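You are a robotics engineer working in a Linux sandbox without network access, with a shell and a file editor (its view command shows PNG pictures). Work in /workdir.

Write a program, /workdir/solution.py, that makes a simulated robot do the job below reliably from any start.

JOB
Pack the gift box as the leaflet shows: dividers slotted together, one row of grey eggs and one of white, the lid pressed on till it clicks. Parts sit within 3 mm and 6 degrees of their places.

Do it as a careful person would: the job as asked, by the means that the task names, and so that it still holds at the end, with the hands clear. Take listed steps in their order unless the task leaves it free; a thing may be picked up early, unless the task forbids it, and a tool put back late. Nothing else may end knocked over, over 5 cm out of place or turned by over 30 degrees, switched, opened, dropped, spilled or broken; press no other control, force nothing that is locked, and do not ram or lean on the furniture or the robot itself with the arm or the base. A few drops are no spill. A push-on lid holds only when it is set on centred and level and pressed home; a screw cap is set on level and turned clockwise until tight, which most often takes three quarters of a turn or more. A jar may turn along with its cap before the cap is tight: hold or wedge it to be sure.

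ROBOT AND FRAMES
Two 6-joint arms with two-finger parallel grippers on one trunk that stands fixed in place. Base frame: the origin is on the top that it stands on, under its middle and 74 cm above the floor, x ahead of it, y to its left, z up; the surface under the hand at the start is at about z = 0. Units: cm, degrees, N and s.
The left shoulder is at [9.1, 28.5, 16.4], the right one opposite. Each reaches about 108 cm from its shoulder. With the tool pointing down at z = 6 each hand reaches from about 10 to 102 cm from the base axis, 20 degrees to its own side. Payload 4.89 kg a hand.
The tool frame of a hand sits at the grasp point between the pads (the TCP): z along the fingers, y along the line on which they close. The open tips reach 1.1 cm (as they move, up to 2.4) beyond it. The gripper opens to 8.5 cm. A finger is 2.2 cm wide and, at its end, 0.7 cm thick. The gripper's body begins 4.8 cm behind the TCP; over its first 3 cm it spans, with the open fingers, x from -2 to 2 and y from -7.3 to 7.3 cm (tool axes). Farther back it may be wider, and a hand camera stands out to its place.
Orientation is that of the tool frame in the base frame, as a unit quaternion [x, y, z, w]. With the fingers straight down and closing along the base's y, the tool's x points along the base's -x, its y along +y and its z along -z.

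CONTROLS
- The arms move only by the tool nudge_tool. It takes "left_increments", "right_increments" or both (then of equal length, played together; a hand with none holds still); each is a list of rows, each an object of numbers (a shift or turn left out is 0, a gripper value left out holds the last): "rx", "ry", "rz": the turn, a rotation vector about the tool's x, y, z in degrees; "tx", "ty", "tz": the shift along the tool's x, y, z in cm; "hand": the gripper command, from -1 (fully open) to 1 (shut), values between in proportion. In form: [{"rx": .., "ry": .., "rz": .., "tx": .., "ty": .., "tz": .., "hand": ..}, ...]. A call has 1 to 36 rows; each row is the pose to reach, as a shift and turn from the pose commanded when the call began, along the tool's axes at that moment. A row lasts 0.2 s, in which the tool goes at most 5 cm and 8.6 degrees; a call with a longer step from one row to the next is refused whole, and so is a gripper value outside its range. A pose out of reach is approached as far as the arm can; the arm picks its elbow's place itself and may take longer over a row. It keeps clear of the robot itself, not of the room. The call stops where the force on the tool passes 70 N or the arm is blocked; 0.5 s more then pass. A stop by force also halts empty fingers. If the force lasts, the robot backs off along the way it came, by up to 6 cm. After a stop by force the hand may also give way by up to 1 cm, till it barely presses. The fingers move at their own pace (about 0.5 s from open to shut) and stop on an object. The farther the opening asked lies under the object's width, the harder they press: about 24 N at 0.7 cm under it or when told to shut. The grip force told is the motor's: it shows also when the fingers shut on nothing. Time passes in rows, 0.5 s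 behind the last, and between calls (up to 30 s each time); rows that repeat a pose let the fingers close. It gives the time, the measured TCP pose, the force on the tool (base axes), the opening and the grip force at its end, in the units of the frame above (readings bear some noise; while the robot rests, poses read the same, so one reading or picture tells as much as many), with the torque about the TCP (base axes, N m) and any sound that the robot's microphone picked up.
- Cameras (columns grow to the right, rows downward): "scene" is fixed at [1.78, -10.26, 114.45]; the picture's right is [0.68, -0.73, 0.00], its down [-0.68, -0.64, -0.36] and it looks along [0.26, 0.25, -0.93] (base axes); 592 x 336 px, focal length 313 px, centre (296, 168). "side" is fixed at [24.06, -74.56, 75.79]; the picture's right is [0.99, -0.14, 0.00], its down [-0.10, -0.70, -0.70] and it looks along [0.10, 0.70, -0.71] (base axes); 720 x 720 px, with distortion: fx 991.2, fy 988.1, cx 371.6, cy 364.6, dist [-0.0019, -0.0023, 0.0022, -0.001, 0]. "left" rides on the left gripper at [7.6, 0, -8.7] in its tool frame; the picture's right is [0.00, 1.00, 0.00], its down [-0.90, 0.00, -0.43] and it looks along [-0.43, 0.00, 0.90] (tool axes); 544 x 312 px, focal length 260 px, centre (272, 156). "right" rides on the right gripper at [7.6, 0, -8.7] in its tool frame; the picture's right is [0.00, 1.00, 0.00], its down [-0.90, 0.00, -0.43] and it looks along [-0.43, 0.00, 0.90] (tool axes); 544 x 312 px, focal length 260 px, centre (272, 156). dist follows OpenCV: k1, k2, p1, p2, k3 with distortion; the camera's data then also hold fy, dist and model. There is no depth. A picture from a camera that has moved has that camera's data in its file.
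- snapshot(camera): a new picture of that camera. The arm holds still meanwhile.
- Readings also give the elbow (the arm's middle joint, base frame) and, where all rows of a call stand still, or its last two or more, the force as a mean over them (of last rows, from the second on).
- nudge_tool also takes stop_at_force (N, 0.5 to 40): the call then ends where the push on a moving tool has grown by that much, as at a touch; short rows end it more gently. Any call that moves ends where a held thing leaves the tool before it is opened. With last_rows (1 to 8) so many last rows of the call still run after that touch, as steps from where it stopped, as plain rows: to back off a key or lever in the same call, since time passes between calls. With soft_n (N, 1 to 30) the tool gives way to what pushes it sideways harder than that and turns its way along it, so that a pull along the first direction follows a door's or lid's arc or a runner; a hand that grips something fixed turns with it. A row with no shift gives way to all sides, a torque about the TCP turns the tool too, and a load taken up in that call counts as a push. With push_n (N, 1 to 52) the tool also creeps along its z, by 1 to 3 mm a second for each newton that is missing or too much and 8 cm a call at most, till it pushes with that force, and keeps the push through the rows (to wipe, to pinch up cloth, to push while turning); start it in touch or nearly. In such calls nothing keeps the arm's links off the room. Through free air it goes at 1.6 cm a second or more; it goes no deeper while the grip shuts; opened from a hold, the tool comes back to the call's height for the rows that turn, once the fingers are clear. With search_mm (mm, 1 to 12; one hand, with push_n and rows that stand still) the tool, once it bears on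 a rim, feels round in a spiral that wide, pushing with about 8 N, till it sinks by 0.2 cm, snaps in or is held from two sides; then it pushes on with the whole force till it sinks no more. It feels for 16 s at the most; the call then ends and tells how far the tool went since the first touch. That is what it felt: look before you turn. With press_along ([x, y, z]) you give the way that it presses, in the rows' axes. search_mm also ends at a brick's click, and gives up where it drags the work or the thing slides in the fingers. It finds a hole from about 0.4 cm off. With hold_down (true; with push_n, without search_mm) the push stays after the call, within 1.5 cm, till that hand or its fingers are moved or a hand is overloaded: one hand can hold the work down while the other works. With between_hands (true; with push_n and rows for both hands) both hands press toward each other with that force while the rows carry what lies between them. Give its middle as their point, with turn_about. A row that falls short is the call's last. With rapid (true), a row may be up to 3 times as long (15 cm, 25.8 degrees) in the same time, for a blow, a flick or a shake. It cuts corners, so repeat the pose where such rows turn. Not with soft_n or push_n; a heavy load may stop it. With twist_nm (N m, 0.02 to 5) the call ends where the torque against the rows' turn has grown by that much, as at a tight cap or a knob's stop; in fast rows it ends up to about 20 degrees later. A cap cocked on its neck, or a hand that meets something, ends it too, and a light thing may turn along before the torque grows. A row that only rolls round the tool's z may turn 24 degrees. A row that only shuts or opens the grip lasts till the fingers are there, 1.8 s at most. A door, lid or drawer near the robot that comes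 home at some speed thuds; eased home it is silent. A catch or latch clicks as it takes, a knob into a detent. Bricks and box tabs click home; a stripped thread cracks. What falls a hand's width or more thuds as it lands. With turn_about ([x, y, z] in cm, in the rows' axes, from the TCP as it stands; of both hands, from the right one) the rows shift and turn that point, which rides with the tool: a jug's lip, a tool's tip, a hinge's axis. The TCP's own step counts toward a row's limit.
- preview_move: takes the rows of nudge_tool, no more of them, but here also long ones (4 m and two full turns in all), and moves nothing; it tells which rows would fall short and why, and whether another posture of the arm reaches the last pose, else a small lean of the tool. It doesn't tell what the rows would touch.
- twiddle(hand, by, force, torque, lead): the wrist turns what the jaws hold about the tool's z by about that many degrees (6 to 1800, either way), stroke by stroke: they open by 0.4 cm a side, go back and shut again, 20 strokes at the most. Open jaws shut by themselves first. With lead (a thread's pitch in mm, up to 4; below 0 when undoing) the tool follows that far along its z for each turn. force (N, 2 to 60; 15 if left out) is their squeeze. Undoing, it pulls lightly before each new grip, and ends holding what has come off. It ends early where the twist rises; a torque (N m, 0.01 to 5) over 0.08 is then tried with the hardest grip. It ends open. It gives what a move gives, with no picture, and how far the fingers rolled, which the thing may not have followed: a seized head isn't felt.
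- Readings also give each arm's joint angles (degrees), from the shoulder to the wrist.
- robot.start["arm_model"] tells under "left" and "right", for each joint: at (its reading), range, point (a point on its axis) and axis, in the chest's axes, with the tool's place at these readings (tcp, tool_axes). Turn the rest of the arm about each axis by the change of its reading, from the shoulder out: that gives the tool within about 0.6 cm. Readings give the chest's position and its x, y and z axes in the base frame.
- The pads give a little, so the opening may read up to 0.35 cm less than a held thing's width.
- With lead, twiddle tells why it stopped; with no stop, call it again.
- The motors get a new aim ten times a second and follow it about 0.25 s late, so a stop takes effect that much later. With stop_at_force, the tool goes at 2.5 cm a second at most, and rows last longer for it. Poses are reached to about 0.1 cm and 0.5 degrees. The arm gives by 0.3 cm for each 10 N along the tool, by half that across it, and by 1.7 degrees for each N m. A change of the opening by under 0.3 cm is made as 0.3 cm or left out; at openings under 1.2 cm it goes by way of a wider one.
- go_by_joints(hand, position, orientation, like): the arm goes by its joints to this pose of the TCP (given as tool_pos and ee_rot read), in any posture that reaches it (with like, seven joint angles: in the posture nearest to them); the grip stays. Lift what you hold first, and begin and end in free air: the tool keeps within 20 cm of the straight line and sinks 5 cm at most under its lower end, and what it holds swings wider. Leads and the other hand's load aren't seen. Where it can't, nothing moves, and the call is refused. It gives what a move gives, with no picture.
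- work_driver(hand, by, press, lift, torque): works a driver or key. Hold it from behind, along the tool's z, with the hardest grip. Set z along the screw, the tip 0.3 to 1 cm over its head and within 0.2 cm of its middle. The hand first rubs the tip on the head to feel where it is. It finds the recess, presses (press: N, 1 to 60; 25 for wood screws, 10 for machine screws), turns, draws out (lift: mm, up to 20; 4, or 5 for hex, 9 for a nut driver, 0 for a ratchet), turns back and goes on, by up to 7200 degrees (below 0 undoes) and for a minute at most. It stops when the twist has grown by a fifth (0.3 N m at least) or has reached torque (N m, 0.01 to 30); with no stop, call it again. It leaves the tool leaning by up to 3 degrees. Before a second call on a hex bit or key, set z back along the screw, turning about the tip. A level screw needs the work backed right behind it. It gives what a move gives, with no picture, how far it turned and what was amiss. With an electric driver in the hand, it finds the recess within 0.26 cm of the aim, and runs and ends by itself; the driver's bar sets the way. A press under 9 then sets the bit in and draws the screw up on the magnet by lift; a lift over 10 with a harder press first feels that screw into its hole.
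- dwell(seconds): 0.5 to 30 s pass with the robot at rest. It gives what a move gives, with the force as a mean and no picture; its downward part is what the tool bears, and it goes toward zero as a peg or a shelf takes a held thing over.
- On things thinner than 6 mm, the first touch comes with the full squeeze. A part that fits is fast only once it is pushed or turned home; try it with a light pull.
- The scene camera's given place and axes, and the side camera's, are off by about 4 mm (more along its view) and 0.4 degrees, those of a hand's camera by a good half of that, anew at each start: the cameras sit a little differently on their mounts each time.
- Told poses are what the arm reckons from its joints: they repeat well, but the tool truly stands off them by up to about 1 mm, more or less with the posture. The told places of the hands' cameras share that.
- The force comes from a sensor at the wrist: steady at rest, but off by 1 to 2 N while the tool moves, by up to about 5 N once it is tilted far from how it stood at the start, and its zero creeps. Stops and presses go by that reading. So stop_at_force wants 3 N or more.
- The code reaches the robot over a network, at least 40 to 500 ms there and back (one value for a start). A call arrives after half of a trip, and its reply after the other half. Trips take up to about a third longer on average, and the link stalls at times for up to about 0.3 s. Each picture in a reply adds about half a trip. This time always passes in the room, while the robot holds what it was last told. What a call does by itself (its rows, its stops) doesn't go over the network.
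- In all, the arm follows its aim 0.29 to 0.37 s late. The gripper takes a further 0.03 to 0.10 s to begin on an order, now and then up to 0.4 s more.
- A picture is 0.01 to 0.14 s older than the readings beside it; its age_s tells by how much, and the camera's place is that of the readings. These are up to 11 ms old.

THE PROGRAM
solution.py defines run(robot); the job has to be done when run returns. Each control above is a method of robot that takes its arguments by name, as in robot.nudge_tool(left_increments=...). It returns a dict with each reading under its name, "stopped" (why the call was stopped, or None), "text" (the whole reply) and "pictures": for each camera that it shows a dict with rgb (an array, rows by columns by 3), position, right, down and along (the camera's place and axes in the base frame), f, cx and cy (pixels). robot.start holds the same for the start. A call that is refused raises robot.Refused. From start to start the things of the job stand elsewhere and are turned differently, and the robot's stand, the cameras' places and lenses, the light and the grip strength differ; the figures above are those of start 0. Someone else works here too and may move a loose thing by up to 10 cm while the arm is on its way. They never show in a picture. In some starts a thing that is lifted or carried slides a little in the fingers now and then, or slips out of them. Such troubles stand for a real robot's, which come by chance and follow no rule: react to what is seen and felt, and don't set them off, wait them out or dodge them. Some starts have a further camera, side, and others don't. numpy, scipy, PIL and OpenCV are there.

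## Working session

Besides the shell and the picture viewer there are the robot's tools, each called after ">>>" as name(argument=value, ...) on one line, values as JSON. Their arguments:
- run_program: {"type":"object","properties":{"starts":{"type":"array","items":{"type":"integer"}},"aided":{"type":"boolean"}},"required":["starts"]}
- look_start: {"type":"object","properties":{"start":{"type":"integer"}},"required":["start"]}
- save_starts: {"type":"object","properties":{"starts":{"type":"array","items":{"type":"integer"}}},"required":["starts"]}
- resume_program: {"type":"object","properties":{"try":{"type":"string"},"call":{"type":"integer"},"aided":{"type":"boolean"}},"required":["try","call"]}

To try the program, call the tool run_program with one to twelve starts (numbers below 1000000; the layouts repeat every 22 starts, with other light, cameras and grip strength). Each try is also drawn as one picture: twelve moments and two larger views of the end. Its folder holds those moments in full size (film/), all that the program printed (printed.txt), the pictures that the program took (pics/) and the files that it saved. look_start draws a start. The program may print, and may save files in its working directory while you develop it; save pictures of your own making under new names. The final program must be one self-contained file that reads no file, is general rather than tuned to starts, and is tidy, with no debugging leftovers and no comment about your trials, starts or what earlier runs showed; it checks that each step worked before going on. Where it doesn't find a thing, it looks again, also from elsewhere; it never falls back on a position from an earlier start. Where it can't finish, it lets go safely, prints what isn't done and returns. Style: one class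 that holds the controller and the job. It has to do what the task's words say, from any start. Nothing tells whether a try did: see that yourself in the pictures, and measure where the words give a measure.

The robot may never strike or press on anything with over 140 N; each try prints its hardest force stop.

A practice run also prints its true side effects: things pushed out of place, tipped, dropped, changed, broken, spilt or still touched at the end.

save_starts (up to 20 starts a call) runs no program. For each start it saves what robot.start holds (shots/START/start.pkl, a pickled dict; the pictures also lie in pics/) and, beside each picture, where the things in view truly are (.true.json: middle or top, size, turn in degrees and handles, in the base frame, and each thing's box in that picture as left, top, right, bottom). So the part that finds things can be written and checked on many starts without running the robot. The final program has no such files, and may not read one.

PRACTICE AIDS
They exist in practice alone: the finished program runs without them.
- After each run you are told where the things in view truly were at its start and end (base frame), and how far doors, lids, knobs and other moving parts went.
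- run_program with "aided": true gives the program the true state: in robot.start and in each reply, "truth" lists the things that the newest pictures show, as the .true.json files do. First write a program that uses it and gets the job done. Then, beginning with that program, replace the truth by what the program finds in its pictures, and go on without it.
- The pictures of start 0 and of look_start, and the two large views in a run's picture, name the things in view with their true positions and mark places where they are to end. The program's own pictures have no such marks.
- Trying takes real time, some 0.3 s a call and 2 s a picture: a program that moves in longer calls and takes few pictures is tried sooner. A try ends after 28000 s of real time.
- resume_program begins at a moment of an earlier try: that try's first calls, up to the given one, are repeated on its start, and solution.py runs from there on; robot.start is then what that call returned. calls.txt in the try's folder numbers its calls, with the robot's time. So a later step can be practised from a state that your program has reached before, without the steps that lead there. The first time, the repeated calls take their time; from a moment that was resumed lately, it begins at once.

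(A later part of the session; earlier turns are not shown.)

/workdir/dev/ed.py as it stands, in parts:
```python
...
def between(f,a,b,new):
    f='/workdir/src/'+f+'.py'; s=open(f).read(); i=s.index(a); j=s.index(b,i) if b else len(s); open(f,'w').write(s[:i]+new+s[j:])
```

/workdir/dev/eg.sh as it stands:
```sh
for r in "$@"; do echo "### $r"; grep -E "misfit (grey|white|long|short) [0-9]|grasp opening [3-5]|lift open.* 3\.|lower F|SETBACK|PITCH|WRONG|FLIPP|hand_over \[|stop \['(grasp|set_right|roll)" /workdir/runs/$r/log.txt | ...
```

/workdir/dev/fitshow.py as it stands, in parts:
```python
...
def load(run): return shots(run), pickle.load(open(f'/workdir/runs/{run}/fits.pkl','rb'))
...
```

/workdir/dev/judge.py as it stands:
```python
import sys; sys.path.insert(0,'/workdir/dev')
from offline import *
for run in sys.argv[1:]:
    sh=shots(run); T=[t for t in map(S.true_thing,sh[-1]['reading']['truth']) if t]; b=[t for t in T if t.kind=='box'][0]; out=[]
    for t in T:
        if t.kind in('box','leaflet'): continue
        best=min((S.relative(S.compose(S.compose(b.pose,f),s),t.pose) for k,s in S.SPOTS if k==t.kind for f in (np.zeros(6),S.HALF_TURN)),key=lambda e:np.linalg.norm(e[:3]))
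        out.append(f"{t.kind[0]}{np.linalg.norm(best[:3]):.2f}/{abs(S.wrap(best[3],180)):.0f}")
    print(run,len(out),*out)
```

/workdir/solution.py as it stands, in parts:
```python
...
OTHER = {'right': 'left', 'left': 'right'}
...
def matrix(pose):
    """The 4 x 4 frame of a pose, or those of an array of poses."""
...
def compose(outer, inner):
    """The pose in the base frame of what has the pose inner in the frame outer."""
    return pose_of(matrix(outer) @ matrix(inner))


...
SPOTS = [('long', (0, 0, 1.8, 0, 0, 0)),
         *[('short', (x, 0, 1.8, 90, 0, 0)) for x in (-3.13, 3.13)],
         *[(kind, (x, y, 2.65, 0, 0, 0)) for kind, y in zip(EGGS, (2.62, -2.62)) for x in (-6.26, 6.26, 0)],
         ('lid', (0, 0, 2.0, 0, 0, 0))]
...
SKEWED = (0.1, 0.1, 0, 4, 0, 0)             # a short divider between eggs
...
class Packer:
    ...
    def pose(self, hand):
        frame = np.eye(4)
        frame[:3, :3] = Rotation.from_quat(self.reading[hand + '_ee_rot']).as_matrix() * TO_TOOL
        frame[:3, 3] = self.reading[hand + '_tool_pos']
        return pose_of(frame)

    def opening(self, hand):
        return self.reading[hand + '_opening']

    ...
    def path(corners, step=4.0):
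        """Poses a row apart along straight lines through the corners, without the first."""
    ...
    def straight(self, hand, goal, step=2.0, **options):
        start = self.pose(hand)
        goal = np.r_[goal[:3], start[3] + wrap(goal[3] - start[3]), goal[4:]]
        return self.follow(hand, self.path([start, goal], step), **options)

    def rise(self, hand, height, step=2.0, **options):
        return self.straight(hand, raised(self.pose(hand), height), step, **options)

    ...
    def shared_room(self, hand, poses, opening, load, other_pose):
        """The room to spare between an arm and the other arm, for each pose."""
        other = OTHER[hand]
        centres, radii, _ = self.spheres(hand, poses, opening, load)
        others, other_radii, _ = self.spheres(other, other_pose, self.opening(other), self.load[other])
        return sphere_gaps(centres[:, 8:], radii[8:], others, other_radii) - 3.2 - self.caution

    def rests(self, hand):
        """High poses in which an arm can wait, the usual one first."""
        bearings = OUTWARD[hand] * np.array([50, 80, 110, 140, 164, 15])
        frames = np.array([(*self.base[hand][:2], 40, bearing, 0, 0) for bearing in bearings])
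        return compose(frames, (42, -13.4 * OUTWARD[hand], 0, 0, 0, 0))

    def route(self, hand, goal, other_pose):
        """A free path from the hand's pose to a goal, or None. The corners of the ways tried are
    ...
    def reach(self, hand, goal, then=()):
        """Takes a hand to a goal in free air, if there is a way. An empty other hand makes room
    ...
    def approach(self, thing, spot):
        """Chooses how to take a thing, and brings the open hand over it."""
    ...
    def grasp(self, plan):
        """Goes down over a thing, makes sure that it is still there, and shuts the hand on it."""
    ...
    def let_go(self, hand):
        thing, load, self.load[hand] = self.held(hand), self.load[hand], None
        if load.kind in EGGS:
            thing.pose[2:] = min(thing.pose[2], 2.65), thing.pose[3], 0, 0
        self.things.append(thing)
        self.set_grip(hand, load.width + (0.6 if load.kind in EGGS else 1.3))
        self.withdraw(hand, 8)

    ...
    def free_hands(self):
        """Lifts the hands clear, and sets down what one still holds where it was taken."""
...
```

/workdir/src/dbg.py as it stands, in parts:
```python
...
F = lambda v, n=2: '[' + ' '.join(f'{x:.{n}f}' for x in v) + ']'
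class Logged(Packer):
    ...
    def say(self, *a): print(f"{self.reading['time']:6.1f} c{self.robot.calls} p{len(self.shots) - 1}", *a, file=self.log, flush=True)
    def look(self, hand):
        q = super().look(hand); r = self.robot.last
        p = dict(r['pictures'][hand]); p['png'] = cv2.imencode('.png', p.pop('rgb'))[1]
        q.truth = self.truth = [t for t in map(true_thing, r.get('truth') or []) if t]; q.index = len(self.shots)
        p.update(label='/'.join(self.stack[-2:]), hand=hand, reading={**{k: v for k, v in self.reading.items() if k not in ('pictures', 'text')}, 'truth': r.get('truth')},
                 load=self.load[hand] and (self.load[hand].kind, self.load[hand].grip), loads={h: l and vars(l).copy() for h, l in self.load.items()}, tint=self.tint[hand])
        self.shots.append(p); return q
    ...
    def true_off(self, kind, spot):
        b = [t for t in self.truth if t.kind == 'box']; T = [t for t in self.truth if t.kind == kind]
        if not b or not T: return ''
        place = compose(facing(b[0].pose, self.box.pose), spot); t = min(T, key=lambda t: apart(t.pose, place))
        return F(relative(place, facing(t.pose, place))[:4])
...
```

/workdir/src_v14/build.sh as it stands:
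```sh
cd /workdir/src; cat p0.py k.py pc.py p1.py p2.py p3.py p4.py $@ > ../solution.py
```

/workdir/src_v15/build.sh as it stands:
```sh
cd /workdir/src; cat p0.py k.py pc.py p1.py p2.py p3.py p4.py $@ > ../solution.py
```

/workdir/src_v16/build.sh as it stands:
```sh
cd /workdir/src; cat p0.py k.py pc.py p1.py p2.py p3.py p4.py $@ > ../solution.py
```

>>> run_program(starts=[110,102,103,105], aided=true)

```text
start 110: the program ran to its end; ended at 1814 s after 633 calls; force stops 0; side effects: none; picture: runs/027_start110/film.png
truly, at the start (base frame, cm): gift box middle [30.4, 0.1, 1.7], turned 103.0 degrees; long divider middle [48.9, -25.0, 2.4], turned -87.0 degrees; short divider middle [40.5, -25.4, 2.4], turned -87.0 degrees; short divider middle [44.7, -25.2, 2.4], turned -87.0 degrees; grey duck egg middle [34.9, 40.1, 2.3], turned -92.0 degrees; grey duck egg middle [45.5, 26.6, 2.3], turned 21.0 degrees; white duck egg middle [21.4, 45.3, 2.3], turned -128.0 degrees; white duck egg middle [16.9, 16.0, 2.3], turned 25.0 degrees; white duck egg middle [44.7, 5.4, 2.3], turned 56.0 degrees; clear lid middle [15.2, -26.8, 3.1], turned 163.0 degrees; leaflet middle [64.1, 0.0, 13.3], turned -90.0 degrees; divider stand middle [44.7, -25.2, 1.0], turned -87.0 degrees
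truly, at the end (base frame, cm): gift box middle [30.6, -0.1, 1.7], turned 103.0 degrees; long divider middle [30.6, 0.0, 1.8], turned -78.0 degrees; short divider middle [30.0, 3.1, 1.8], turned -170.0 degrees; short divider middle [31.3, -3.0, 1.8], turned -169.0 degrees; grey duck egg middle [34.6, -5.6, 2.7], turned -78.0 degrees; grey duck egg middle [31.8, 6.6, 2.7], turned 104.0 degrees; grey duck egg middle [33.2, 0.6, 2.7], turned 101.0 degrees; white duck egg middle [28.1, -0.6, 2.7], turned -77.0 degrees; white duck egg middle [29.4, -6.8, 2.7], turned 103.0 degrees; white duck egg middle [26.7, 5.5, 2.7], turned 104.0 degrees; clear lid middle [30.6, -0.1, 5.1], turned 103.0 degrees; egg flat middle [32.2, 27.0, 0.6], turned -90.0 degrees; divider stand middle [44.7, -25.2, 1.0], turned -87.0 degrees; leaflet middle [64.1, 0.0, 13.3], turned -90.0 degrees
Setback: the short divider is no longer where it was seen.

start 102: the program ran to its end; ended at 1799 s after 637 calls; force stops 0; side effects: none; picture: runs/027_start102/film.png
truly, at the start (base frame, cm): gift box middle [34.7, 2.3, 1.7], turned 102.0 degrees; long divider middle [47.5, -20.4, 2.4], turned -76.0 degrees; short divider middle [39.3, -22.4, 2.4], turned -76.0 degrees; short divider middle [43.4, -21.4, 2.4], turned -76.0 degrees; grey duck egg middle [43.2, 27.8, 2.3], turned -112.0 degrees; grey duck egg middle [15.3, 6.5, 2.3], turned 175.0 degrees; grey duck egg middle [45.5, 40.5, 2.3], turned 51.0 degrees; white duck egg middle [13.0, 29.6, 2.3], turned 96.0 degrees; white duck egg middle [20.5, 16.0, 2.3], turned 95.0 degrees; white duck egg middle [41.8, 50.2, 2.3], turned -48.0 degrees; clear lid middle [17.1, -17.0, 3.1], turned -104.0 degrees; leaflet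 middle [62.1, 7.9, 13.3], turned -88.0 degrees; egg flat middle [32.2, 32.0, 0.6], turned -90.0 degrees; divider stand middle [43.4, -21.4, 1.0], turned -76.0 degrees
truly, at the end (base frame, cm): gift box middle [34.8, 2.3, 1.7], turned 101.0 degrees; long divider middle [34.8, 2.3, 1.8], turned -78.0 degrees; short divider middle [34.2, 5.4, 1.8], turned 11.0 degrees; short divider middle [35.5, -0.8, 1.8], turned 10.0 degrees; grey duck egg middle [38.7, -3.4, 2.7], turned -78.0 degrees; grey duck egg middle [36.2, 8.9, 2.7], turned 101.0 degrees; grey duck egg middle [37.3, 2.7, 2.7], turned 101.0 degrees; white duck egg middle [32.3, 1.8, 2.7], turned 101.0 degrees; white duck egg middle [30.9, 7.8, 2.7], turned 99.0 degrees; white duck egg middle [33.4, -4.4, 2.7], turned -79.0 degrees; clear lid middle [34.8, 2.3, 5.1], turned -79.0 degrees; leaflet middle [62.1, 7.9, 13.3], turned -88.0 degrees; divider stand middle [43.4, -21.4, 1.0], turned -76.0 degrees; egg flat middle [32.2, 32.0, 0.6], turned -90.0 degrees; purple lollipop middle [39.4, 90.9, 5.1], turned -90.0 degrees; orange lollipop middle [34.6, 90.9, 5.1], turned -90.0 degrees
Setback: the grey egg is no longer where it was seen.

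start 103: the program ran to its end; ended at 1573 s after 585 calls; force stops 0; side effects: none; picture: runs/027_start103/film.png
truly, at the start (base frame, cm): gift box middle [32.5, -0.6, 1.7], turned -94.0 degrees; long divider middle [48.4, -24.0, 2.4], turned -90.0 degrees; short divider middle [40.0, -24.0, 2.4], turned -90.0 degrees; short divider middle [44.2, -24.0, 2.4], turned -90.0 degrees; grey duck egg middle [18.4, -6.1, 2.3], turned 82.0 degrees; grey duck egg middle [29.7, 44.4, 2.3], turned 46.0 degrees; grey duck egg middle [43.9, -0.3, 2.3], turned -57.0 degrees; white duck egg middle [45.8, 9.1, 2.3], turned -165.0 degrees; white duck egg middle [7.5, 26.7, 2.3], turned 112.0 degrees; white duck egg middle [50.0, 17.7, 2.3], turned -75.0 degrees; clear lid middle [19.9, -23.6, 3.1], turned 33.0 degrees; leaflet middle [61.7, -11.1, 13.3], turned -89.0 degrees; divider stand middle [44.2, -24.0, 1.0], turned -90.0 degrees; egg flat middle [32.2, 27.0, 0.6], turned -90.0 degrees
truly, at the end (base frame, cm): gift box middle [32.6, -0.7, 1.7], turned -94.0 degrees; long divider middle [32.6, -0.7, 1.8], turned -94.0 degrees; short divider middle [32.8, 2.4, 1.8], turned -3.0 degrees; short divider middle [32.3, -3.8, 1.8], turned -4.0 degrees; grey duck egg middle [34.8, -7.0, 2.7], turned 87.0 degrees; grey duck egg middle [35.2, -0.9, 2.7], turned 83.0 degrees; grey duck egg middle [35.7, 5.3, 2.7], turned -93.0 degrees; white duck egg middle [30.5, 5.8, 2.7], turned -93.0 degrees; white duck egg middle [30.0, -0.5, 2.7], turned 89.0 degrees; white duck egg middle [29.5, -6.7, 2.7], turned -97.0 degrees; clear lid middle [32.6, -0.7, 5.1], turned 86.0 degrees; leaflet middle [61.7, -11.1, 13.3], turned -89.0 degrees; divider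 stand middle [44.1, -24.0, 1.0], turned -90.0 degrees; egg flat middle [32.2, 27.0, 0.6], turned -90.0 degrees; purple lollipop middle [39.3, 86.0, 5.1], turned -90.0 degrees; orange lollipop middle [34.5, 86.0, 5.1], turned -90.0 degrees
Setback: the left arm fell short.
Setback: the left arm fell short.

start 105: the program ran to its end; ended at 1392 s after 534 calls; force stops 0; side effects: none; picture: runs/027_start105/film.png
truly, at the start (base frame, cm): gift box middle [40.2, 7.3, 1.7], turned 1.0 degrees; long divider middle [42.6, -13.1, 2.4], turned -88.0 degrees; short divider middle [34.2, -13.4, 2.4], turned -88.0 degrees; short divider middle [38.4, -13.2, 2.4], turned -88.0 degrees; grey duck egg middle [15.4, 21.2, 2.3], turned -157.0 degrees; grey duck egg middle [14.8, 51.5, 2.3], turned -12.0 degrees; grey duck egg middle [21.8, 30.7, 2.3], turned 143.0 degrees; white duck egg middle [21.3, 5.9, 2.3], turned -86.0 degrees; white duck egg middle [35.0, 29.3, 2.7], turned 103.0 degrees; white duck egg middle [48.5, 22.9, 2.3], turned -115.0 degrees; clear lid middle [15.0, -11.5, 3.1], turned 106.0 degrees; leaflet middle [64.1, 9.4, 13.3], turned -92.0 degrees; divider stand middle [38.4, -13.2, 1.0], turned -88.0 degrees; egg flat middle [33.0, 38.5, 0.6], turned -104.0 degrees
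truly, at the end (base frame, cm): gift box middle [40.2, 7.3, 1.7], turned 1.0 degrees; long divider middle [40.1, 7.3, 1.8], turned 1.0 degrees; short divider middle [37.0, 7.2, 1.8], turned -89.0 degrees; short divider middle [43.3, 7.4, 1.8], turned -88.0 degrees; grey duck egg middle [33.8, 9.9, 2.7], turned -179.0 degrees; grey duck egg middle [40.1, 9.9, 2.7], turned 2.0 degrees; grey duck egg middle [46.4, 10.1, 2.7], turned -179.0 degrees; white duck egg middle [40.2, 4.5, 2.7], turned 0.0 degrees; white duck egg middle [33.8, 4.4, 2.7], turned -176.0 degrees; white duck egg middle [46.5, 4.8, 2.7], turned 179.0 degrees; clear lid middle [40.2, 7.3, 5.1], turned -179.0 degrees; divider stand middle [38.4, -13.3, 1.0], turned -87.0 degrees; leaflet middle [64.1, 9.4, 13.3], turned -92.0 degrees; egg flat middle [33.0, 38.5, 0.6], turned -104.0 degrees
```

```bash
cd /workdir; python3 dev/judge.py 027_start110 027_start102 027_start103 027_start105; for r in 110 102 103 105; do echo "### $r"; grep -E "SKEWED|skew_into|misfit (grey|white) [0-9]|SETBACK|SHORT|stop \['set_right|grasp opening [3-5]" runs/027_start$r/log.txt | sed 's/ cpu [0-9]*$//; s/  */ /g; s/ c[0-9]* / /' | awk '!/skew_into/ || ($4>1.5 || $4<-1.5)' | awk '!/misfit/ || $5>0.55' | cut -c1-420; done
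```

```text
027_start110 10 l0.10/1 s0.18/3 s0.15/2 g0.06/1 g0.08/1 g0.13/2 w0.12/0 w0.08/0 w0.12/1 l0.00/0
027_start102 10 l0.00/1 s0.03/0 s0.11/1 g0.15/1 g0.07/0 g0.13/0 w0.09/0 w0.20/2 w0.08/0 l0.00/0
027_start103 10 l0.00/0 s0.03/1 s0.08/0 g0.14/1 g0.05/3 g0.09/1 w0.12/1 w0.05/3 w0.09/3 l0.00/0
027_start105 10 l0.10/0 s0.08/0 s0.05/1 g0.14/0 g0.08/1 g0.09/0 w0.19/1 w0.26/3 w0.05/2 l0.00/0
### 110
 263.1 p30 SETBACK in ['fill', 'grasp'] the short divider is no longer where it was seen
 596.9 p66 grasp opening 4.51 [-0.03 0.00 -1.89 0.47 0.26 -0.19]
 649.0 p72 misfit/skew_into short n2 OK 0.78 [29.9 3.0 1.8 12.7 0.0 0.0] err [0.03 -0.07 0.00 0.68] tilt 2
 649.0 p72 misfit grey 0.83 [0.04 0.04 0.11 175.00 0.00 0.00] true [0.05 -0.07 0.05 -4.00]
 674.8 p75 grasp opening 3.81 [-0.11 0.00 -3.12 0.60 0.09 -0.07]
 715.5 p79 misfit/skew_into short n2 OK 0.87 [30.0 3.0 1.8 12.6 0.0 0.0] err [0.05 -0.09 -0.00 0.64] tilt 2
 768.4 p84 grasp opening 4.42 [0.03 -0.00 -1.98 0.41 -0.00 -0.32]
 820.6 p90 misfit/skew_into short n2 OK 0.82 [31.2 -3.0 1.8 13.0 0.0 0.0] err [0.04 0.11 0.00 -0.01] tilt 2
 861.6 p95 grasp opening 4.45 [-0.05 0.00 -2.02 0.17 -23.73 -0.16]
 879.8 p97 SKEWED [0.00 2.62] 1 0.63
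 918.1 p101 misfit/skew_into short n2 OK 0.81 [29.8 3.1 1.8 13.8 0.0 0.0] err [-0.08 0.06 0.00 1.77] tilt 2
 918.1 p101 misfit/skew_into short n2 OK 0.72 [31.4 -3.2 1.8 12.8 0.0 0.0] err [0.13 -0.14 0.00 0.77] tilt 0
 963.7 p106 grasp opening 4.42 [-0.06 -0.00 -1.98 -1.09 0.41 0.21]
 981.5 p108 SKEWED [-6.26 -2.62] 1.0 0.58
1019.2 p112 misfit/skew_into short n2 OK 0.79 [29.9 3.0 1.8 13.0 0.0 0.0] err [-0.02 0.03 0.00 0.98] tilt 1
1019.2 p112 misfit white 0.76 [-0.06 -0.12 0.04 -175.46 0.00 0.00] true [-0.12 -0.12 0.05 4.00]
1044.3 p115 grasp opening 3.97 [-0.06 0.00 -3.12 -37.92 -0.03 -0.16]
1085.6 p119 misfit/skew_into short n2 OK 0.79 [29.9 3.0 1.8 13.2 0.0 0.0] err [-0.01 -0.02 0.00 1.20] tilt 1
1131.4 p124 grasp opening 4.42 [-0.06 0.00 -1.91 -1.42 0.41 0.31]
1149.7 p126 SKEWED [6.26 -2.62] -1.0 0.56
1185.8 p130 misfit/skew_into short n2 OK 0.79 [31.1 -3.0 1.8 7.1 0.0 0.0] err [-0.09 0.14 0.00 1.10] tilt 1
1185.8 p130 misfit white 1.74 [-0.52 0.01 0.05 178.95 0.00 0.00] true [-0.61 -0.02 0.05 -1.00]
1210.2 p133 grasp opening 4.61 [-0.02 -0.00 -2.93 -64.09 0.00 0.00]
1254.0 p137 misfit/skew_into short n2 OK 0.83 [31.1 -2.9 1.8 6.9 0.0 0.0] err [-0.12 0.18 -0.00 0.91] tilt 1
1304.0 p142 grasp opening 5.38 [-0.11 0.00 -1.77 -84.00 1.55 -12.11]
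1322.4 p144 SKEWED [0.00 -2.62] 1 0.51
1363.5 p148 misfit/skew_into short n2 OK 0.77 [29.9 3.2 1.8 10.2 0.0 0.0] err [-0.02 0.14 0.00 0.19] tilt 0
1363.5 p148 misfit/skew_into short n2 OK 0.75 [31.2 -3.1 1.8 11.5 0.0 0.0] err [-0.02 -0.10 0.00 0.45] tilt 1
1363.5 p148 skew_into 1.7 true [0.04 0.15 0.00 -3.00] [-0.07 0.17 0.00 -2.00]
1363.5 p148 misfit white 1.44 [-0.35 0.03 0.03 171.34 0.00 0.00] true [-0.39 0.04 0.05 -9.00]
1390.6 p151 grasp opening 3.97 [-0.03 -0.00 -3.16 42.43 -0.12 -0.32]
1430.8 p155 misfit/skew_into short n2 OK 0.71 [29.8 3.2 1.8 10.3 0.0 0.0] err [-0.12 0.11 0.00 0.29] tilt 0
1430.8 p155 misfit/skew_into short n2 OK 0.74 [31.2 -3.1 1.8 11.4 0.0 0.0] err [-0.03 -0.12 0.00 0.42] tilt 1
1430.8 p155 skew_into 1.8 true [0.04 0.15 0.00 -3.00] [-0.07 0.17 0.00 -2.00]
1430.8 p155 misfit white 1.01 [-0.09 0.07 0.06 173.96 0.00 0.00] true [-0.17 0.09 0.05 -6.00]
1455.3 p158 grasp opening 4.54 [-0.03 -0.00 -2.99 -64.51 -0.33 -0.10]
1499.2 p162 misfit/skew_into short n2 OK 0.79 [29.8 3.2 1.8 10.2 0.0 0.0] err [-0.12 0.13 0.00 0.19] tilt 0
1499.2 p162 misfit/skew_into short n2 OK 0.74 [31.2 -3.1 1.8 11.4 0.0 0.0] err [0.01 -0.11 0.00 0.36] tilt 1
1499.2 p162 skew_into 1.7 true [0.04 0.15 0.00 -3.00] [-0.07 0.17 0.00 -2.00]
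1536.0 p166 misfit/skew_into short n2 OK 0.74 [30.0 3.0 1.8 10.5 0.0 0.0] err [0.03 -0.15 0.00 0.53] tilt 0
1573.4 p170 misfit/skew_into short n2 OK 0.76 [31.1 -2.9 1.8 11.2 0.0 0.0] err [-0.08 0.08 0.00 0.23] tilt 1
1573.4 p170 skew_into -1.8 true [0.04 0.15 0.00 -3.00] [-0.07 0.17 0.00 -2.00]
1610.4 p174 misfit/skew_into short n2 OK 0.71 [29.7 3.1 1.8 10.9 0.0 0.0] err [-0.14 0.06 -0.00 0.86] tilt 0
1610.4 p174 misfit/skew_into short n2 OK 0.71 [31.3 -3.2 1.8 11.4 0.0 0.0] err [0.10 -0.18 -0.00 0.38] tilt 1
1610.4 p174 skew_into -2.3 true [0.04 0.15 0.00 -3.00] [-0.07 0.17 0.00 -2.00]
1647.2 p178 misfit/skew_into short n2 OK 0.79 [29.8 3.0 1.8 10.8 0.0 0.0] err [-0.10 -0.13 0.00 0.76] tilt 0
1647.2 p178 skew_into 2.3 true [0.04 0.15 0.00 -3.00] [-0.07 0.17 0.00 -2.00]
1683.8 p182 misfit/skew_into short n2 OK 0.75 [31.2 -2.9 1.8 10.8 0.0 0.0] err [0.03 0.10 0.00 -0.18] tilt 1
1721.0 p186 misfit/skew_into short n2 OK 0.76 [29.9 3.2 1.8 10.1 0.0 0.0] err [-0.00 0.10 0.00 0.06] tilt 0
1721.0 p186 misfit/skew_into short n2 OK 0.75 [31.2 -3.1 1.8 11.5 0.0 0.0] err [-0.03 -0.14 0.00 0.51] tilt 1
1721.0 p186 skew_into 1.7 true [0.04 0.15 0.00 -3.00] [-0.07 0.17 0.00 -2.00]
### 102
 527.4 p58 grasp opening 4.41 [0.02 -0.00 -1.98 -1.70 0.11 -0.01]
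 544.6 p60 SKEWED [-6.26 2.62] 1.0 0.62
 580.9 p64 misfit/skew_into short n2 OK 0.73 [34.2 5.3 1.8 11.1 0.0 0.0] err [-0.01 -0.08 0.00 0.14] tilt 0
 580.9 p64 misfit grey 3.17 [0.08 0.01 0.22 -0.14 -19.05 -0.00] true [0.13 -0.10 0.05 0.00]
 608.2 p67 SETBACK in ['fill', 'grasp'] the grey egg is no longer where it was seen
 666.7 p74 misfit/skew_into short n2 OK 0.72 [34.2 5.3 1.8 11.2 0.0 0.0] err [-0.04 -0.09 0.00 0.25] tilt 0
 711.1 p79 grasp opening 4.43 [0.06 -0.00 -2.00 0.53 0.09 0.07]
 760.2 p85 misfit/skew_into short n2 OK 0.77 [35.4 -0.7 1.8 9.8 0.0 0.0] err [-0.10 0.14 0.00 -0.15] tilt 2
 810.9 p90 grasp opening 4.41 [-0.09 0.00 -2.00 0.78 0.26 -0.00]
 865.9 p96 misfit/skew_into short n2 OK 0.86 [34.3 5.5 1.8 11.4 0.0 0.0] err [0.11 0.07 0.00 0.39] tilt 0
 865.9 p96 misfit/skew_into short n2 OK 0.73 [35.4 -0.8 1.8 10.5 0.0 0.0] err [-0.06 -0.01 0.00 0.49] tilt 2
 910.1 p101 grasp opening 4.43 [-0.02 0.00 -1.91 5.83 0.05 0.25]
 964.5 p107 misfit/skew_into short n2 OK 0.88 [34.1 5.3 1.8 11.7 0.0 0.0] err [-0.07 -0.09 0.00 0.66] tilt 0
1004.2 p112 grasp opening 4.41 [-0.03 -0.00 -1.98 -2.55 0.10 0.46]
1055.0 p118 misfit/skew_into short n2 OK 0.78 [35.4 -0.8 1.8 9.4 0.0 0.0] err [-0.14 0.03 0.00 -0.57] tilt 2
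1098.6 p123 grasp opening 4.51 [-0.00 0.00 -1.98 179.92 -35.85 -0.31]
1116.0 p125 SKEWED [0.00 -2.62] 1 0.62
1152.1 p129 misfit/skew_into short n2 OK 0.61 [34.1 5.5 1.8 12.2 0.0 0.0] err [-0.10 0.14 0.00 1.18] tilt 0
1152.1 p129 misfit/skew_into short n2 OK 0.67 [35.5 -0.9 1.8 10.4 0.0 0.0] err [-0.04 -0.11 0.00 0.39] tilt 2
1187.3 p133 misfit/skew_into short n2 OK 0.71 [34.2 5.3 1.8 11.7 0.0 0.0] err [-0.04 -0.08 -0.00 0.66] tilt 0
1223.2 p137 misfit/skew_into short n2 OK 0.60 [35.4 -0.6 1.8 10.0 0.0 0.0] err [-0.11 0.22 0.00 -0.02] tilt 2
1258.2 p141 misfit/skew_into short n2 OK 0.60 [34.2 5.6 1.8 11.0 0.0 0.0] err [0.00 0.22 0.00 0.01] tilt 0
1258.2 p141 misfit/skew_into short n2 OK 0.69 [35.5 -0.9 1.8 9.8 0.0 0.0] err [-0.04 -0.10 0.00 -0.20] tilt 2
1258.2 p141 misfit grey 0.73 [0.14 0.16 0.07 0.58 0.00 0.00] true [0.12 0.11 0.05 0.00]
1290.5 p144 grasp opening 4.03 [-0.03 -0.00 -3.04 37.93 0.04 0.11]
1330.6 p148 misfit/skew_into short n2 OK 0.60 [34.1 5.5 1.8 12.3 0.0 0.0] err [-0.10 0.17 0.00 1.27] tilt 0
1330.6 p148 misfit/skew_into short n2 OK 0.62 [35.4 -0.9 1.8 10.0 0.0 0.0] err [-0.12 -0.11 0.00 -0.05] tilt 2
1365.8 p152 misfit/skew_into short n2 OK 0.62 [34.2 5.3 1.8 12.4 0.0 0.0] err [-0.01 -0.09 0.00 1.41] tilt 0
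1401.0 p156 misfit/skew_into short n2 OK 0.59 [35.5 -0.6 1.8 9.5 0.0 0.0] err [0.01 0.15 0.00 -0.45] tilt 2
1436.5 p160 misfit/skew_into short n2 OK 0.71 [34.1 5.6 1.8 11.3 0.0 0.0] err [-0.08 0.17 -0.00 0.27] tilt 0
1436.5 p160 misfit/skew_into short n2 OK 0.68 [35.4 -1.0 1.8 10.3 0.0 0.0] err [-0.12 -0.13 -0.00 0.34] tilt 2
1436.5 p160 misfit white 0.78 [-0.01 -0.02 0.07 -4.69 0.00 0.00] true [0.01 0.07 0.05 -5.00]
1467.9 p163 grasp opening 3.99 [0.05 -0.00 -3.06 37.23 -0.42 0.17]
1507.6 p167 misfit/skew_into short n2 OK 0.61 [34.1 5.5 1.8 9.9 0.0 0.0] err [-0.11 0.09 0.00 -1.11] tilt 0
1507.6 p167 misfit/skew_into short n2 OK 0.62 [35.3 -0.9 1.8 9.8 0.0 0.0] err [-0.17 -0.09 0.00 -0.22] tilt 1
1542.8 p171 misfit/skew_into short n2 OK 0.68 [34.2 5.3 1.8 11.3 0.0 0.0] err [-0.04 -0.08 0.00 0.31] tilt 0
1578.6 p175 misfit/skew_into short n2 OK 0.52 [35.5 -0.7 1.8 7.6 0.0 0.0] err [-0.03 0.09 0.00 -2.44] tilt 1
1578.6 p175 skew_into -3.6 true [0.00 0.03 0.00 0.00] [0.10 -0.05 0.00 -1.00]
1578.6 p175 misfit grey 0.60 [0.01 0.08 0.21 1.44 0.00 0.00] true [0.08 0.12 0.05 1.00]
1614.2 p179 misfit/skew_into short n2 OK 0.72 [34.1 5.6 1.8 10.9 0.0 0.0] err [-0.02 0.20 0.00 -0.07] tilt 0
1614.2 p179 misfit/skew_into short n2 OK 0.73 [35.4 -0.9 1.8 9.8 0.0 0.0] err [-0.12 -0.13 0.00 -0.25] tilt 1
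1649.9 p183 misfit/skew_into short n2 OK 0.65 [34.2 5.3 1.8 11.2 0.0 0.0] err [-0.07 -0.12 0.00 0.17] tilt 0
1685.6 p187 misfit/skew_into short n2 OK 0.68 [35.3 -0.6 1.8 10.3 0.0 0.0] err [-0.14 0.18 0.00 0.30] tilt 1
1720.6 p191 misfit/skew_into short n2 OK 0.66 [34.1 5.6 1.8 10.4 0.0 0.0] err [-0.02 0.16 0.00 -0.62] tilt 0
1720.6 p191 misfit/skew_into short n2 OK 0.70 [35.4 -0.9 1.8 9.9 0.0 0.0] err [-0.09 -0.12 0.00 -0.13] tilt 1
### 103
 483.4 p58 grasp opening 4.45 [-0.03 -0.00 -1.92 0.58 -0.21 -0.41]
 530.2 p64 misfit/skew_into short n2 OK 0.74 [32.8 2.4 1.8 -4.6 0.0 0.0] err [-0.01 0.01 -0.00 -0.59] tilt 4
 568.3 p69 grasp opening 4.45 [-0.05 -0.00 -1.99 0.32 0.31 -0.34]
 584.5 p71 SKEWED [6.26 2.62] -1.0 0.65
 619.7 p75 misfit/skew_into short n2 OK 0.78 [32.3 -3.8 1.8 -4.8 0.0 0.0] err [0.00 0.12 0.00 -0.78] tilt 0
 635.8 p76 SHORT left from [50 40 40 15 -0 0] to [43 66 40 50 0 0] at [48 56 40 36 -0 0] other [28 44 17 -0 -12 0] own [10.84 10.83 10.84] shared [-3.44 -4.47 -5.64] [-36.1, -9.6, 0.0, 90.9, 81.4, 90.1, 0.0] [69.8, 63.7, 0.0, 19.6, 87.8, 101.3, 69.5] 'time: 635.8\nleft_tool_pos: [47.57, 55.76, 40.03]\nleft_ee_rot: [-0.309, 0.951, 0.001, 0.0]\nleft_force: [-0.4, 0.2, -0.3]\nleft_torque: [-0.05, -0.05, 0.01]\nleft_open
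 635.8 p76 SETBACK in ['fill', 'select', 'find_slope'] the left arm fell short
 678.4 p80 SHORT left from [50 40 40 15 0 -0] to [43 66 40 50 0 0] at [47 57 40 37 0 0] other [29 44 17 -2 -12 -0] own [10.84 10.84 10.84] shared [-3.83 -4.86 -6.02] [-37.7, -9.7, 0.0, 90.9, 81.1, 90.0, -0.5] [69.6, 64.4, 0.0, 17.9, 85.8, 101.1, 71.5] 'time: 678.4\nleft_tool_pos: [47.05, 56.8, 40.03]\nleft_ee_rot: [-0.32, 0.947, 0.0, -0.001]\nleft_force: [-0.4, -0.6, -0.7]\nleft_torque: [0.07, -0.07, 0.03]\nleft_open
 678.4 p80 SETBACK in ['fill', 'select', 'find_slope'] the left arm fell short
 750.9 p88 grasp opening 4.45 [0.01 0.00 -2.01 -178.85 11.83 0.12]
 807.0 p94 misfit/skew_into short n2 OK 0.71 [32.8 2.6 1.8 -3.3 0.0 0.0] err [-0.02 0.16 0.00 0.73] tilt 4
 807.0 p94 misfit/skew_into short n2 OK 0.71 [32.3 -4.0 1.8 -4.3 0.0 0.0] err [0.01 -0.12 0.00 -0.32] tilt 0
 850.0 p99 grasp opening 4.41 [0.05 -0.00 -2.00 -0.12 -0.36 0.07]
 866.6 p101 SKEWED [-6.26 -2.62] 1.0 0.58
 902.0 p105 misfit/skew_into short n2 OK 0.75 [32.7 2.3 1.8 -3.4 0.0 0.0] err [-0.09 -0.07 0.00 0.63] tilt 0
 902.0 p105 misfit white 0.67 [0.12 -0.16 0.06 -179.45 0.00 0.00] true [0.14 -0.11 0.05 -0.00]
 925.2 p108 grasp opening 3.95 [-0.04 0.00 -3.06 -39.91 -0.42 -0.18]
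 964.5 p112 misfit/skew_into short n2 OK 0.72 [32.7 2.3 1.8 -4.0 0.0 0.0] err [-0.11 -0.10 0.00 0.04] tilt 0
 964.5 p112 misfit white 0.75 [-0.08 -0.04 0.09 -175.48 0.00 0.00] true [-0.08 0.07 0.05 4.00]
 988.1 p115 grasp opening 3.99 [-0.00 -0.00 -3.04 -36.86 -0.05 -0.15]
1026.7 p119 misfit/skew_into short n2 OK 0.71 [32.7 2.3 1.8 -4.1 0.0 0.0] err [-0.08 -0.11 0.00 -0.10] tilt 0
1073.2 p124 grasp opening 4.45 [-0.04 -0.00 -1.96 -0.02 -0.02 0.16]
1121.3 p130 misfit/skew_into short n2 OK 0.75 [32.2 -3.8 1.8 -3.8 0.0 0.0] err [-0.07 0.11 0.00 0.15] tilt 0
1161.1 p135 grasp opening 4.41 [-0.01 -0.00 -1.94 177.77 0.18 -0.14]
1177.8 p137 SKEWED [0.00 -2.62] 1 0.56
1213.2 p141 misfit/skew_into short n2 OK 0.62 [32.8 2.5 1.8 -3.1 0.0 0.0] err [0.01 0.11 0.00 0.89] tilt 0
1213.2 p141 misfit/skew_into short n2 OK 0.69 [32.2 -4.0 1.8 -4.3 0.0 0.0] err [-0.06 -0.09 0.00 -0.32] tilt 0
1213.2 p141 misfit white 0.63 [0.13 -0.14 0.04 2.45 0.00 0.00] true [-0.01 -0.09 0.05 1.00]
1242.8 p144 grasp opening 3.91 [0.01 -0.00 -3.19 -42.61 0.04 -0.11]
1279.5 p148 misfit/skew_into short n2 OK 0.63 [32.7 2.5 1.8 -2.9 0.0 0.0] err [-0.06 0.09 0.00 1.12] tilt 0
1279.5 p148 misfit/skew_into short n2 OK 0.70 [32.2 -4.0 1.8 -4.3 0.0 0.0] err [-0.06 -0.11 0.00 -0.28] tilt 0
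1279.5 p148 skew_into -1.7 true [0.08 0.08 0.00 0.00] [0.02 0.02 0.00 0.00]
1313.9 p152 misfit/skew_into short n2 OK 0.67 [32.7 2.3 1.8 -3.4 0.0 0.0] err [-0.04 -0.14 0.00 0.55] tilt 0
1348.1 p156 misfit/skew_into short n2 OK 0.72 [32.3 -3.7 1.8 -4.8 0.0 0.0] err [-0.02 0.20 0.00 -0.82] tilt 0
1348.1 p156 misfit grey 0.59 [-0.12 0.13 0.21 1.19 0.00 0.00] true [-0.14 0.11 0.05 1.00]
1382.6 p160 misfit/skew_into short n2 OK 0.69 [32.8 2.5 1.8 -3.9 0.0 0.0] err [-0.00 0.14 -0.00 0.15] tilt 0
1382.6 p160 misfit/skew_into short n2 OK 0.76 [32.3 -4.0 1.8 -4.2 0.0 0.0] err [-0.03 -0.10 -0.00 -0.22] tilt 0
1417.2 p164 misfit/skew_into short n2 OK 0.76 [32.7 2.3 1.8 -3.5 0.0 0.0] err [-0.08 -0.12 0.00 0.46] tilt 0
1451.6 p168 misfit/skew_into short n2 OK 0.67 [32.3 -3.7 1.8 -4.5 0.0 0.0] err [-0.01 0.16 0.00 -0.51] tilt 0
1485.5 p172 misfit/skew_into short n2 OK 0.57 [32.8 2.5 1.8 -3.2 0.0 0.0] err [-0.01 0.12 0.00 0.78] tilt 0
1485.5 p172 misfit/skew_into short n2 OK 0.79 [32.2 -4.0 1.8 -3.9 0.0 0.0] err [-0.06 -0.08 0.00 0.08] tilt 0
### 105
 491.0 p60 grasp opening 4.4 [-0.02 0.00 -1.92 0.80 0.04 0.36]
 537.9 p66 misfit/skew_into short n2 OK 0.74 [37.1 7.3 1.8 91.2 0.0 0.0] err [0.12 -0.11 0.00 0.22] tilt 1
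 573.7 p71 grasp opening 4.4 [0.04 -0.00 -2.01 179.88 -0.11 0.04]
 590.6 p73 SKEWED [6.26 2.62] -1.0 0.59
 631.4 p77 misfit/skew_into short n2 OK 0.84 [43.2 7.4 1.8 94.0 0.0 0.0] err [0.02 0.09 0.00 -0.01] tilt 1
 655.0 p81 grasp opening 4.6 [0.10 -0.00 -1.93 141.72 -29.78 21.62]
 718.5 p87 misfit/skew_into short n2 OK 0.84 [36.9 7.3 1.8 91.8 0.0 0.0] err [0.05 0.05 0.00 0.79] tilt 3
 718.5 p87 misfit/skew_into short n2 OK 0.88 [43.4 7.4 1.8 93.9 0.0 0.0] err [0.00 -0.12 0.00 -0.07] tilt 0
 718.5 p87 skew_into 2.5 true [-0.04 0.07 0.00 0.00] [0.05 0.03 0.00 3.00]
 718.5 p87 misfit grey 0.94 [0.09 0.07 0.14 -5.67 0.00 0.00] true [0.05 0.08 0.05 -5.00]
 742.6 p90 grasp opening 3.84 [0.06 0.00 -3.08 4.27 -0.00 0.11]
 781.8 p94 misfit/skew_into short n2 OK 0.91 [37.0 7.1 1.8 91.7 0.0 0.0] err [-0.22 -0.02 -0.00 0.70] tilt 1
 781.8 p94 misfit/skew_into short n2 OK 0.80 [43.5 7.4 1.8 92.3 0.0 0.0] err [-0.02 -0.17 -0.00 0.30] tilt 0
 821.9 p99 grasp opening 4.44 [0.01 0.00 -1.94 -1.86 -0.18 0.15]
 875.7 p105 misfit/skew_into short n2 OK 0.79 [37.1 7.1 1.8 91.5 0.0 0.0] err [-0.16 -0.14 0.00 0.47] tilt 1
 912.5 p110 grasp opening 4.4 [0.02 0.00 -1.96 1.21 -0.13 0.19]
 960.0 p116 misfit/skew_into short n2 OK 0.73 [43.3 7.4 1.8 92.7 0.0 0.0] err [-0.04 0.01 -0.00 0.67] tilt 0
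 960.0 p116 misfit white 0.67 [-0.10 -0.17 0.05 0.54 0.00 0.00] true [-0.21 -0.09 0.05 1.00]
 985.8 p119 grasp opening 4.04 [-0.02 0.00 -3.07 38.99 -0.16 -0.55]
1022.6 p123 misfit/skew_into short n2 OK 0.80 [43.3 7.3 1.8 92.9 0.0 0.0] err [-0.14 -0.02 -0.00 0.87] tilt 0
1062.5 p128 grasp opening 4.4 [-0.06 0.00 -2.02 0.52 0.14 0.49]
1079.2 p130 SKEWED [0.00 -2.62] -1 0.52
1114.4 p134 misfit/skew_into short n2 OK 0.85 [37.0 7.1 1.8 91.1 0.0 0.0] err [-0.16 -0.00 0.00 0.06] tilt 1
1114.4 p134 misfit/skew_into short n2 OK 0.85 [43.5 7.3 1.8 92.7 0.0 0.0] err [-0.08 -0.16 0.00 0.71] tilt 0
1114.4 p134 misfit white 0.56 [-0.04 -0.16 0.04 -1.54 0.00 0.00] true [-0.05 -0.18 0.05 -1.00]
1148.7 p138 misfit/skew_into short n2 OK 0.81 [37.2 7.3 1.8 90.9 0.0 0.0] err [-0.03 -0.15 0.00 -0.06] tilt 1
1183.2 p142 misfit/skew_into short n2 OK 0.83 [43.3 7.4 1.8 93.0 0.0 0.0] err [-0.02 -0.02 0.00 0.97] tilt 0
1217.8 p146 misfit/skew_into short n2 OK 0.89 [37.0 7.3 1.8 91.6 0.0 0.0] err [-0.04 -0.02 0.00 0.60] tilt 1
1217.8 p146 misfit/skew_into short n2 OK 0.84 [43.5 7.4 1.8 92.1 0.0 0.0] err [0.01 -0.16 0.00 0.08] tilt 0
1252.5 p150 misfit/skew_into short n2 OK 0.82 [37.1 7.2 1.8 91.7 0.0 0.0] err [-0.10 -0.14 0.00 0.71] tilt 1
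1286.7 p154 misfit/skew_into short n2 OK 0.82 [43.3 7.2 1.8 92.4 0.0 0.0] err [-0.15 0.00 0.00 0.40] tilt 0
1321.0 p158 misfit/skew_into short n2 OK 0.81 [37.0 7.1 1.8 91.2 0.0 0.0] err [-0.17 0.03 0.00 0.16] tilt 1
1321.0 p158 misfit/skew_into short n2 OK 0.79 [43.4 7.4 1.8 93.1 0.0 0.0] err [-0.05 -0.13 0.00 1.12] tilt 0
```

```bash
cd /workdir; cat > /tmp/e.py <<'EOF'
import sys; sys.path.insert(0,'/workdir/dev')
from ed import *
import glob
f=[x for x in ('p1','p2','p3','p4','pc') if 'def reach(' in open(f'/workdir/src/{x}.py').read()][0]
between(f,"        other, poses = OTHER[hand], np.array([goal, *then])","            path = self.route(hand, goal, places[index])",'''        other, poses = OTHER[hand], np.array([self.pose(hand), goal, *then])
        places = [self.pose(other), *([] if self.load[other] else self.rests(other))]
        room = np.minimum([self.shared_room(hand, poses, self.opening(hand), self.load[hand], place)
                           for place in places], 2.5)
        room[0, 0] = 2.5
        for index in sorted(np.flatnonzero(room[:, 1:].min(1) > -0.7), key=lambda index: -room[index].min()):
''')
EOF
python3 /tmp/e.py; cat > src/skew.py <<'EOF'

# ---- practice harness: eggs push dividers askew
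RNG = np.random.default_rng(int(time.time()))
plain_fill = Logged.fill
def skew_fill(self, kind, spot):
    if kind == 'lid': return False
    ok = plain_fill(self, kind, spot)
    if ok and (kind, spot) == SPOTS[8] and self.skews:
        self.skews -= 1; self.handled = True
        k, s = SPOTS[RNG.integers(3, 9)]; self.packed.remove((k, s))
        thing = SimpleNamespace(kind=k, pose=compose(self.box.pose, s)); self.things.append(thing)
        try:
            plan = self.approach(thing, s); self.grasp(plan); hand = plan.hand; self.rise(hand, 0.15); here = self.pose(hand)
            side = -np.sign(s[0]) if abs(s[0]) > 1 else RNG.choice([-1, 1]); push = RNG.uniform(0.65, 0.8)
            goal = here + np.r_[matrix(self.box.pose)[:3, 0] * push * side, 0, 0, 0]
            self.straight(hand, goal, 0.2, stop_at_force=12); self.straight(hand, here, 0.2, stop_at_force=12)
            self.let_go(hand); self.look(hand)
            self.say('SKEWED', F(s[:2]), side, f'{push:.2f}', *[self.true_off(*q) for q in SPOTS[1:3]])
        except RuntimeError: self.free_hands()
        self.things = [t for t in self.things if t.kind != k]; self.packed.add((k, s))
    return ok
Logged.fill, Logged.skews = skew_fill, 2
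EOF
sh src/build.sh; awk 'length>120' solution.py; sh src/build.sh dbg.py skew.py; python3 -c "import solution"
cat > dev/sk.sh <<'EOF'
for r in "$@"; do echo "### $r"; grep -E "SKEWED| skew_into |misfit (grey|white) [0-9]|SETBACK|stop \['set_right" /workdir/runs/$r/log.txt | sed 's/ cpu [0-9]*$//; s/  */ /g; s/^ //; s/ c[0-9]* / /' | awk '/SKEWED/{on=1} on||/SETB/' | awk '$3!="skew_into" || ($4>2 || $4<-2)' | awk '$3!="misfit" || $5>0.6' | cut -c1-130; done
EOF
```

```text
(no output)
```

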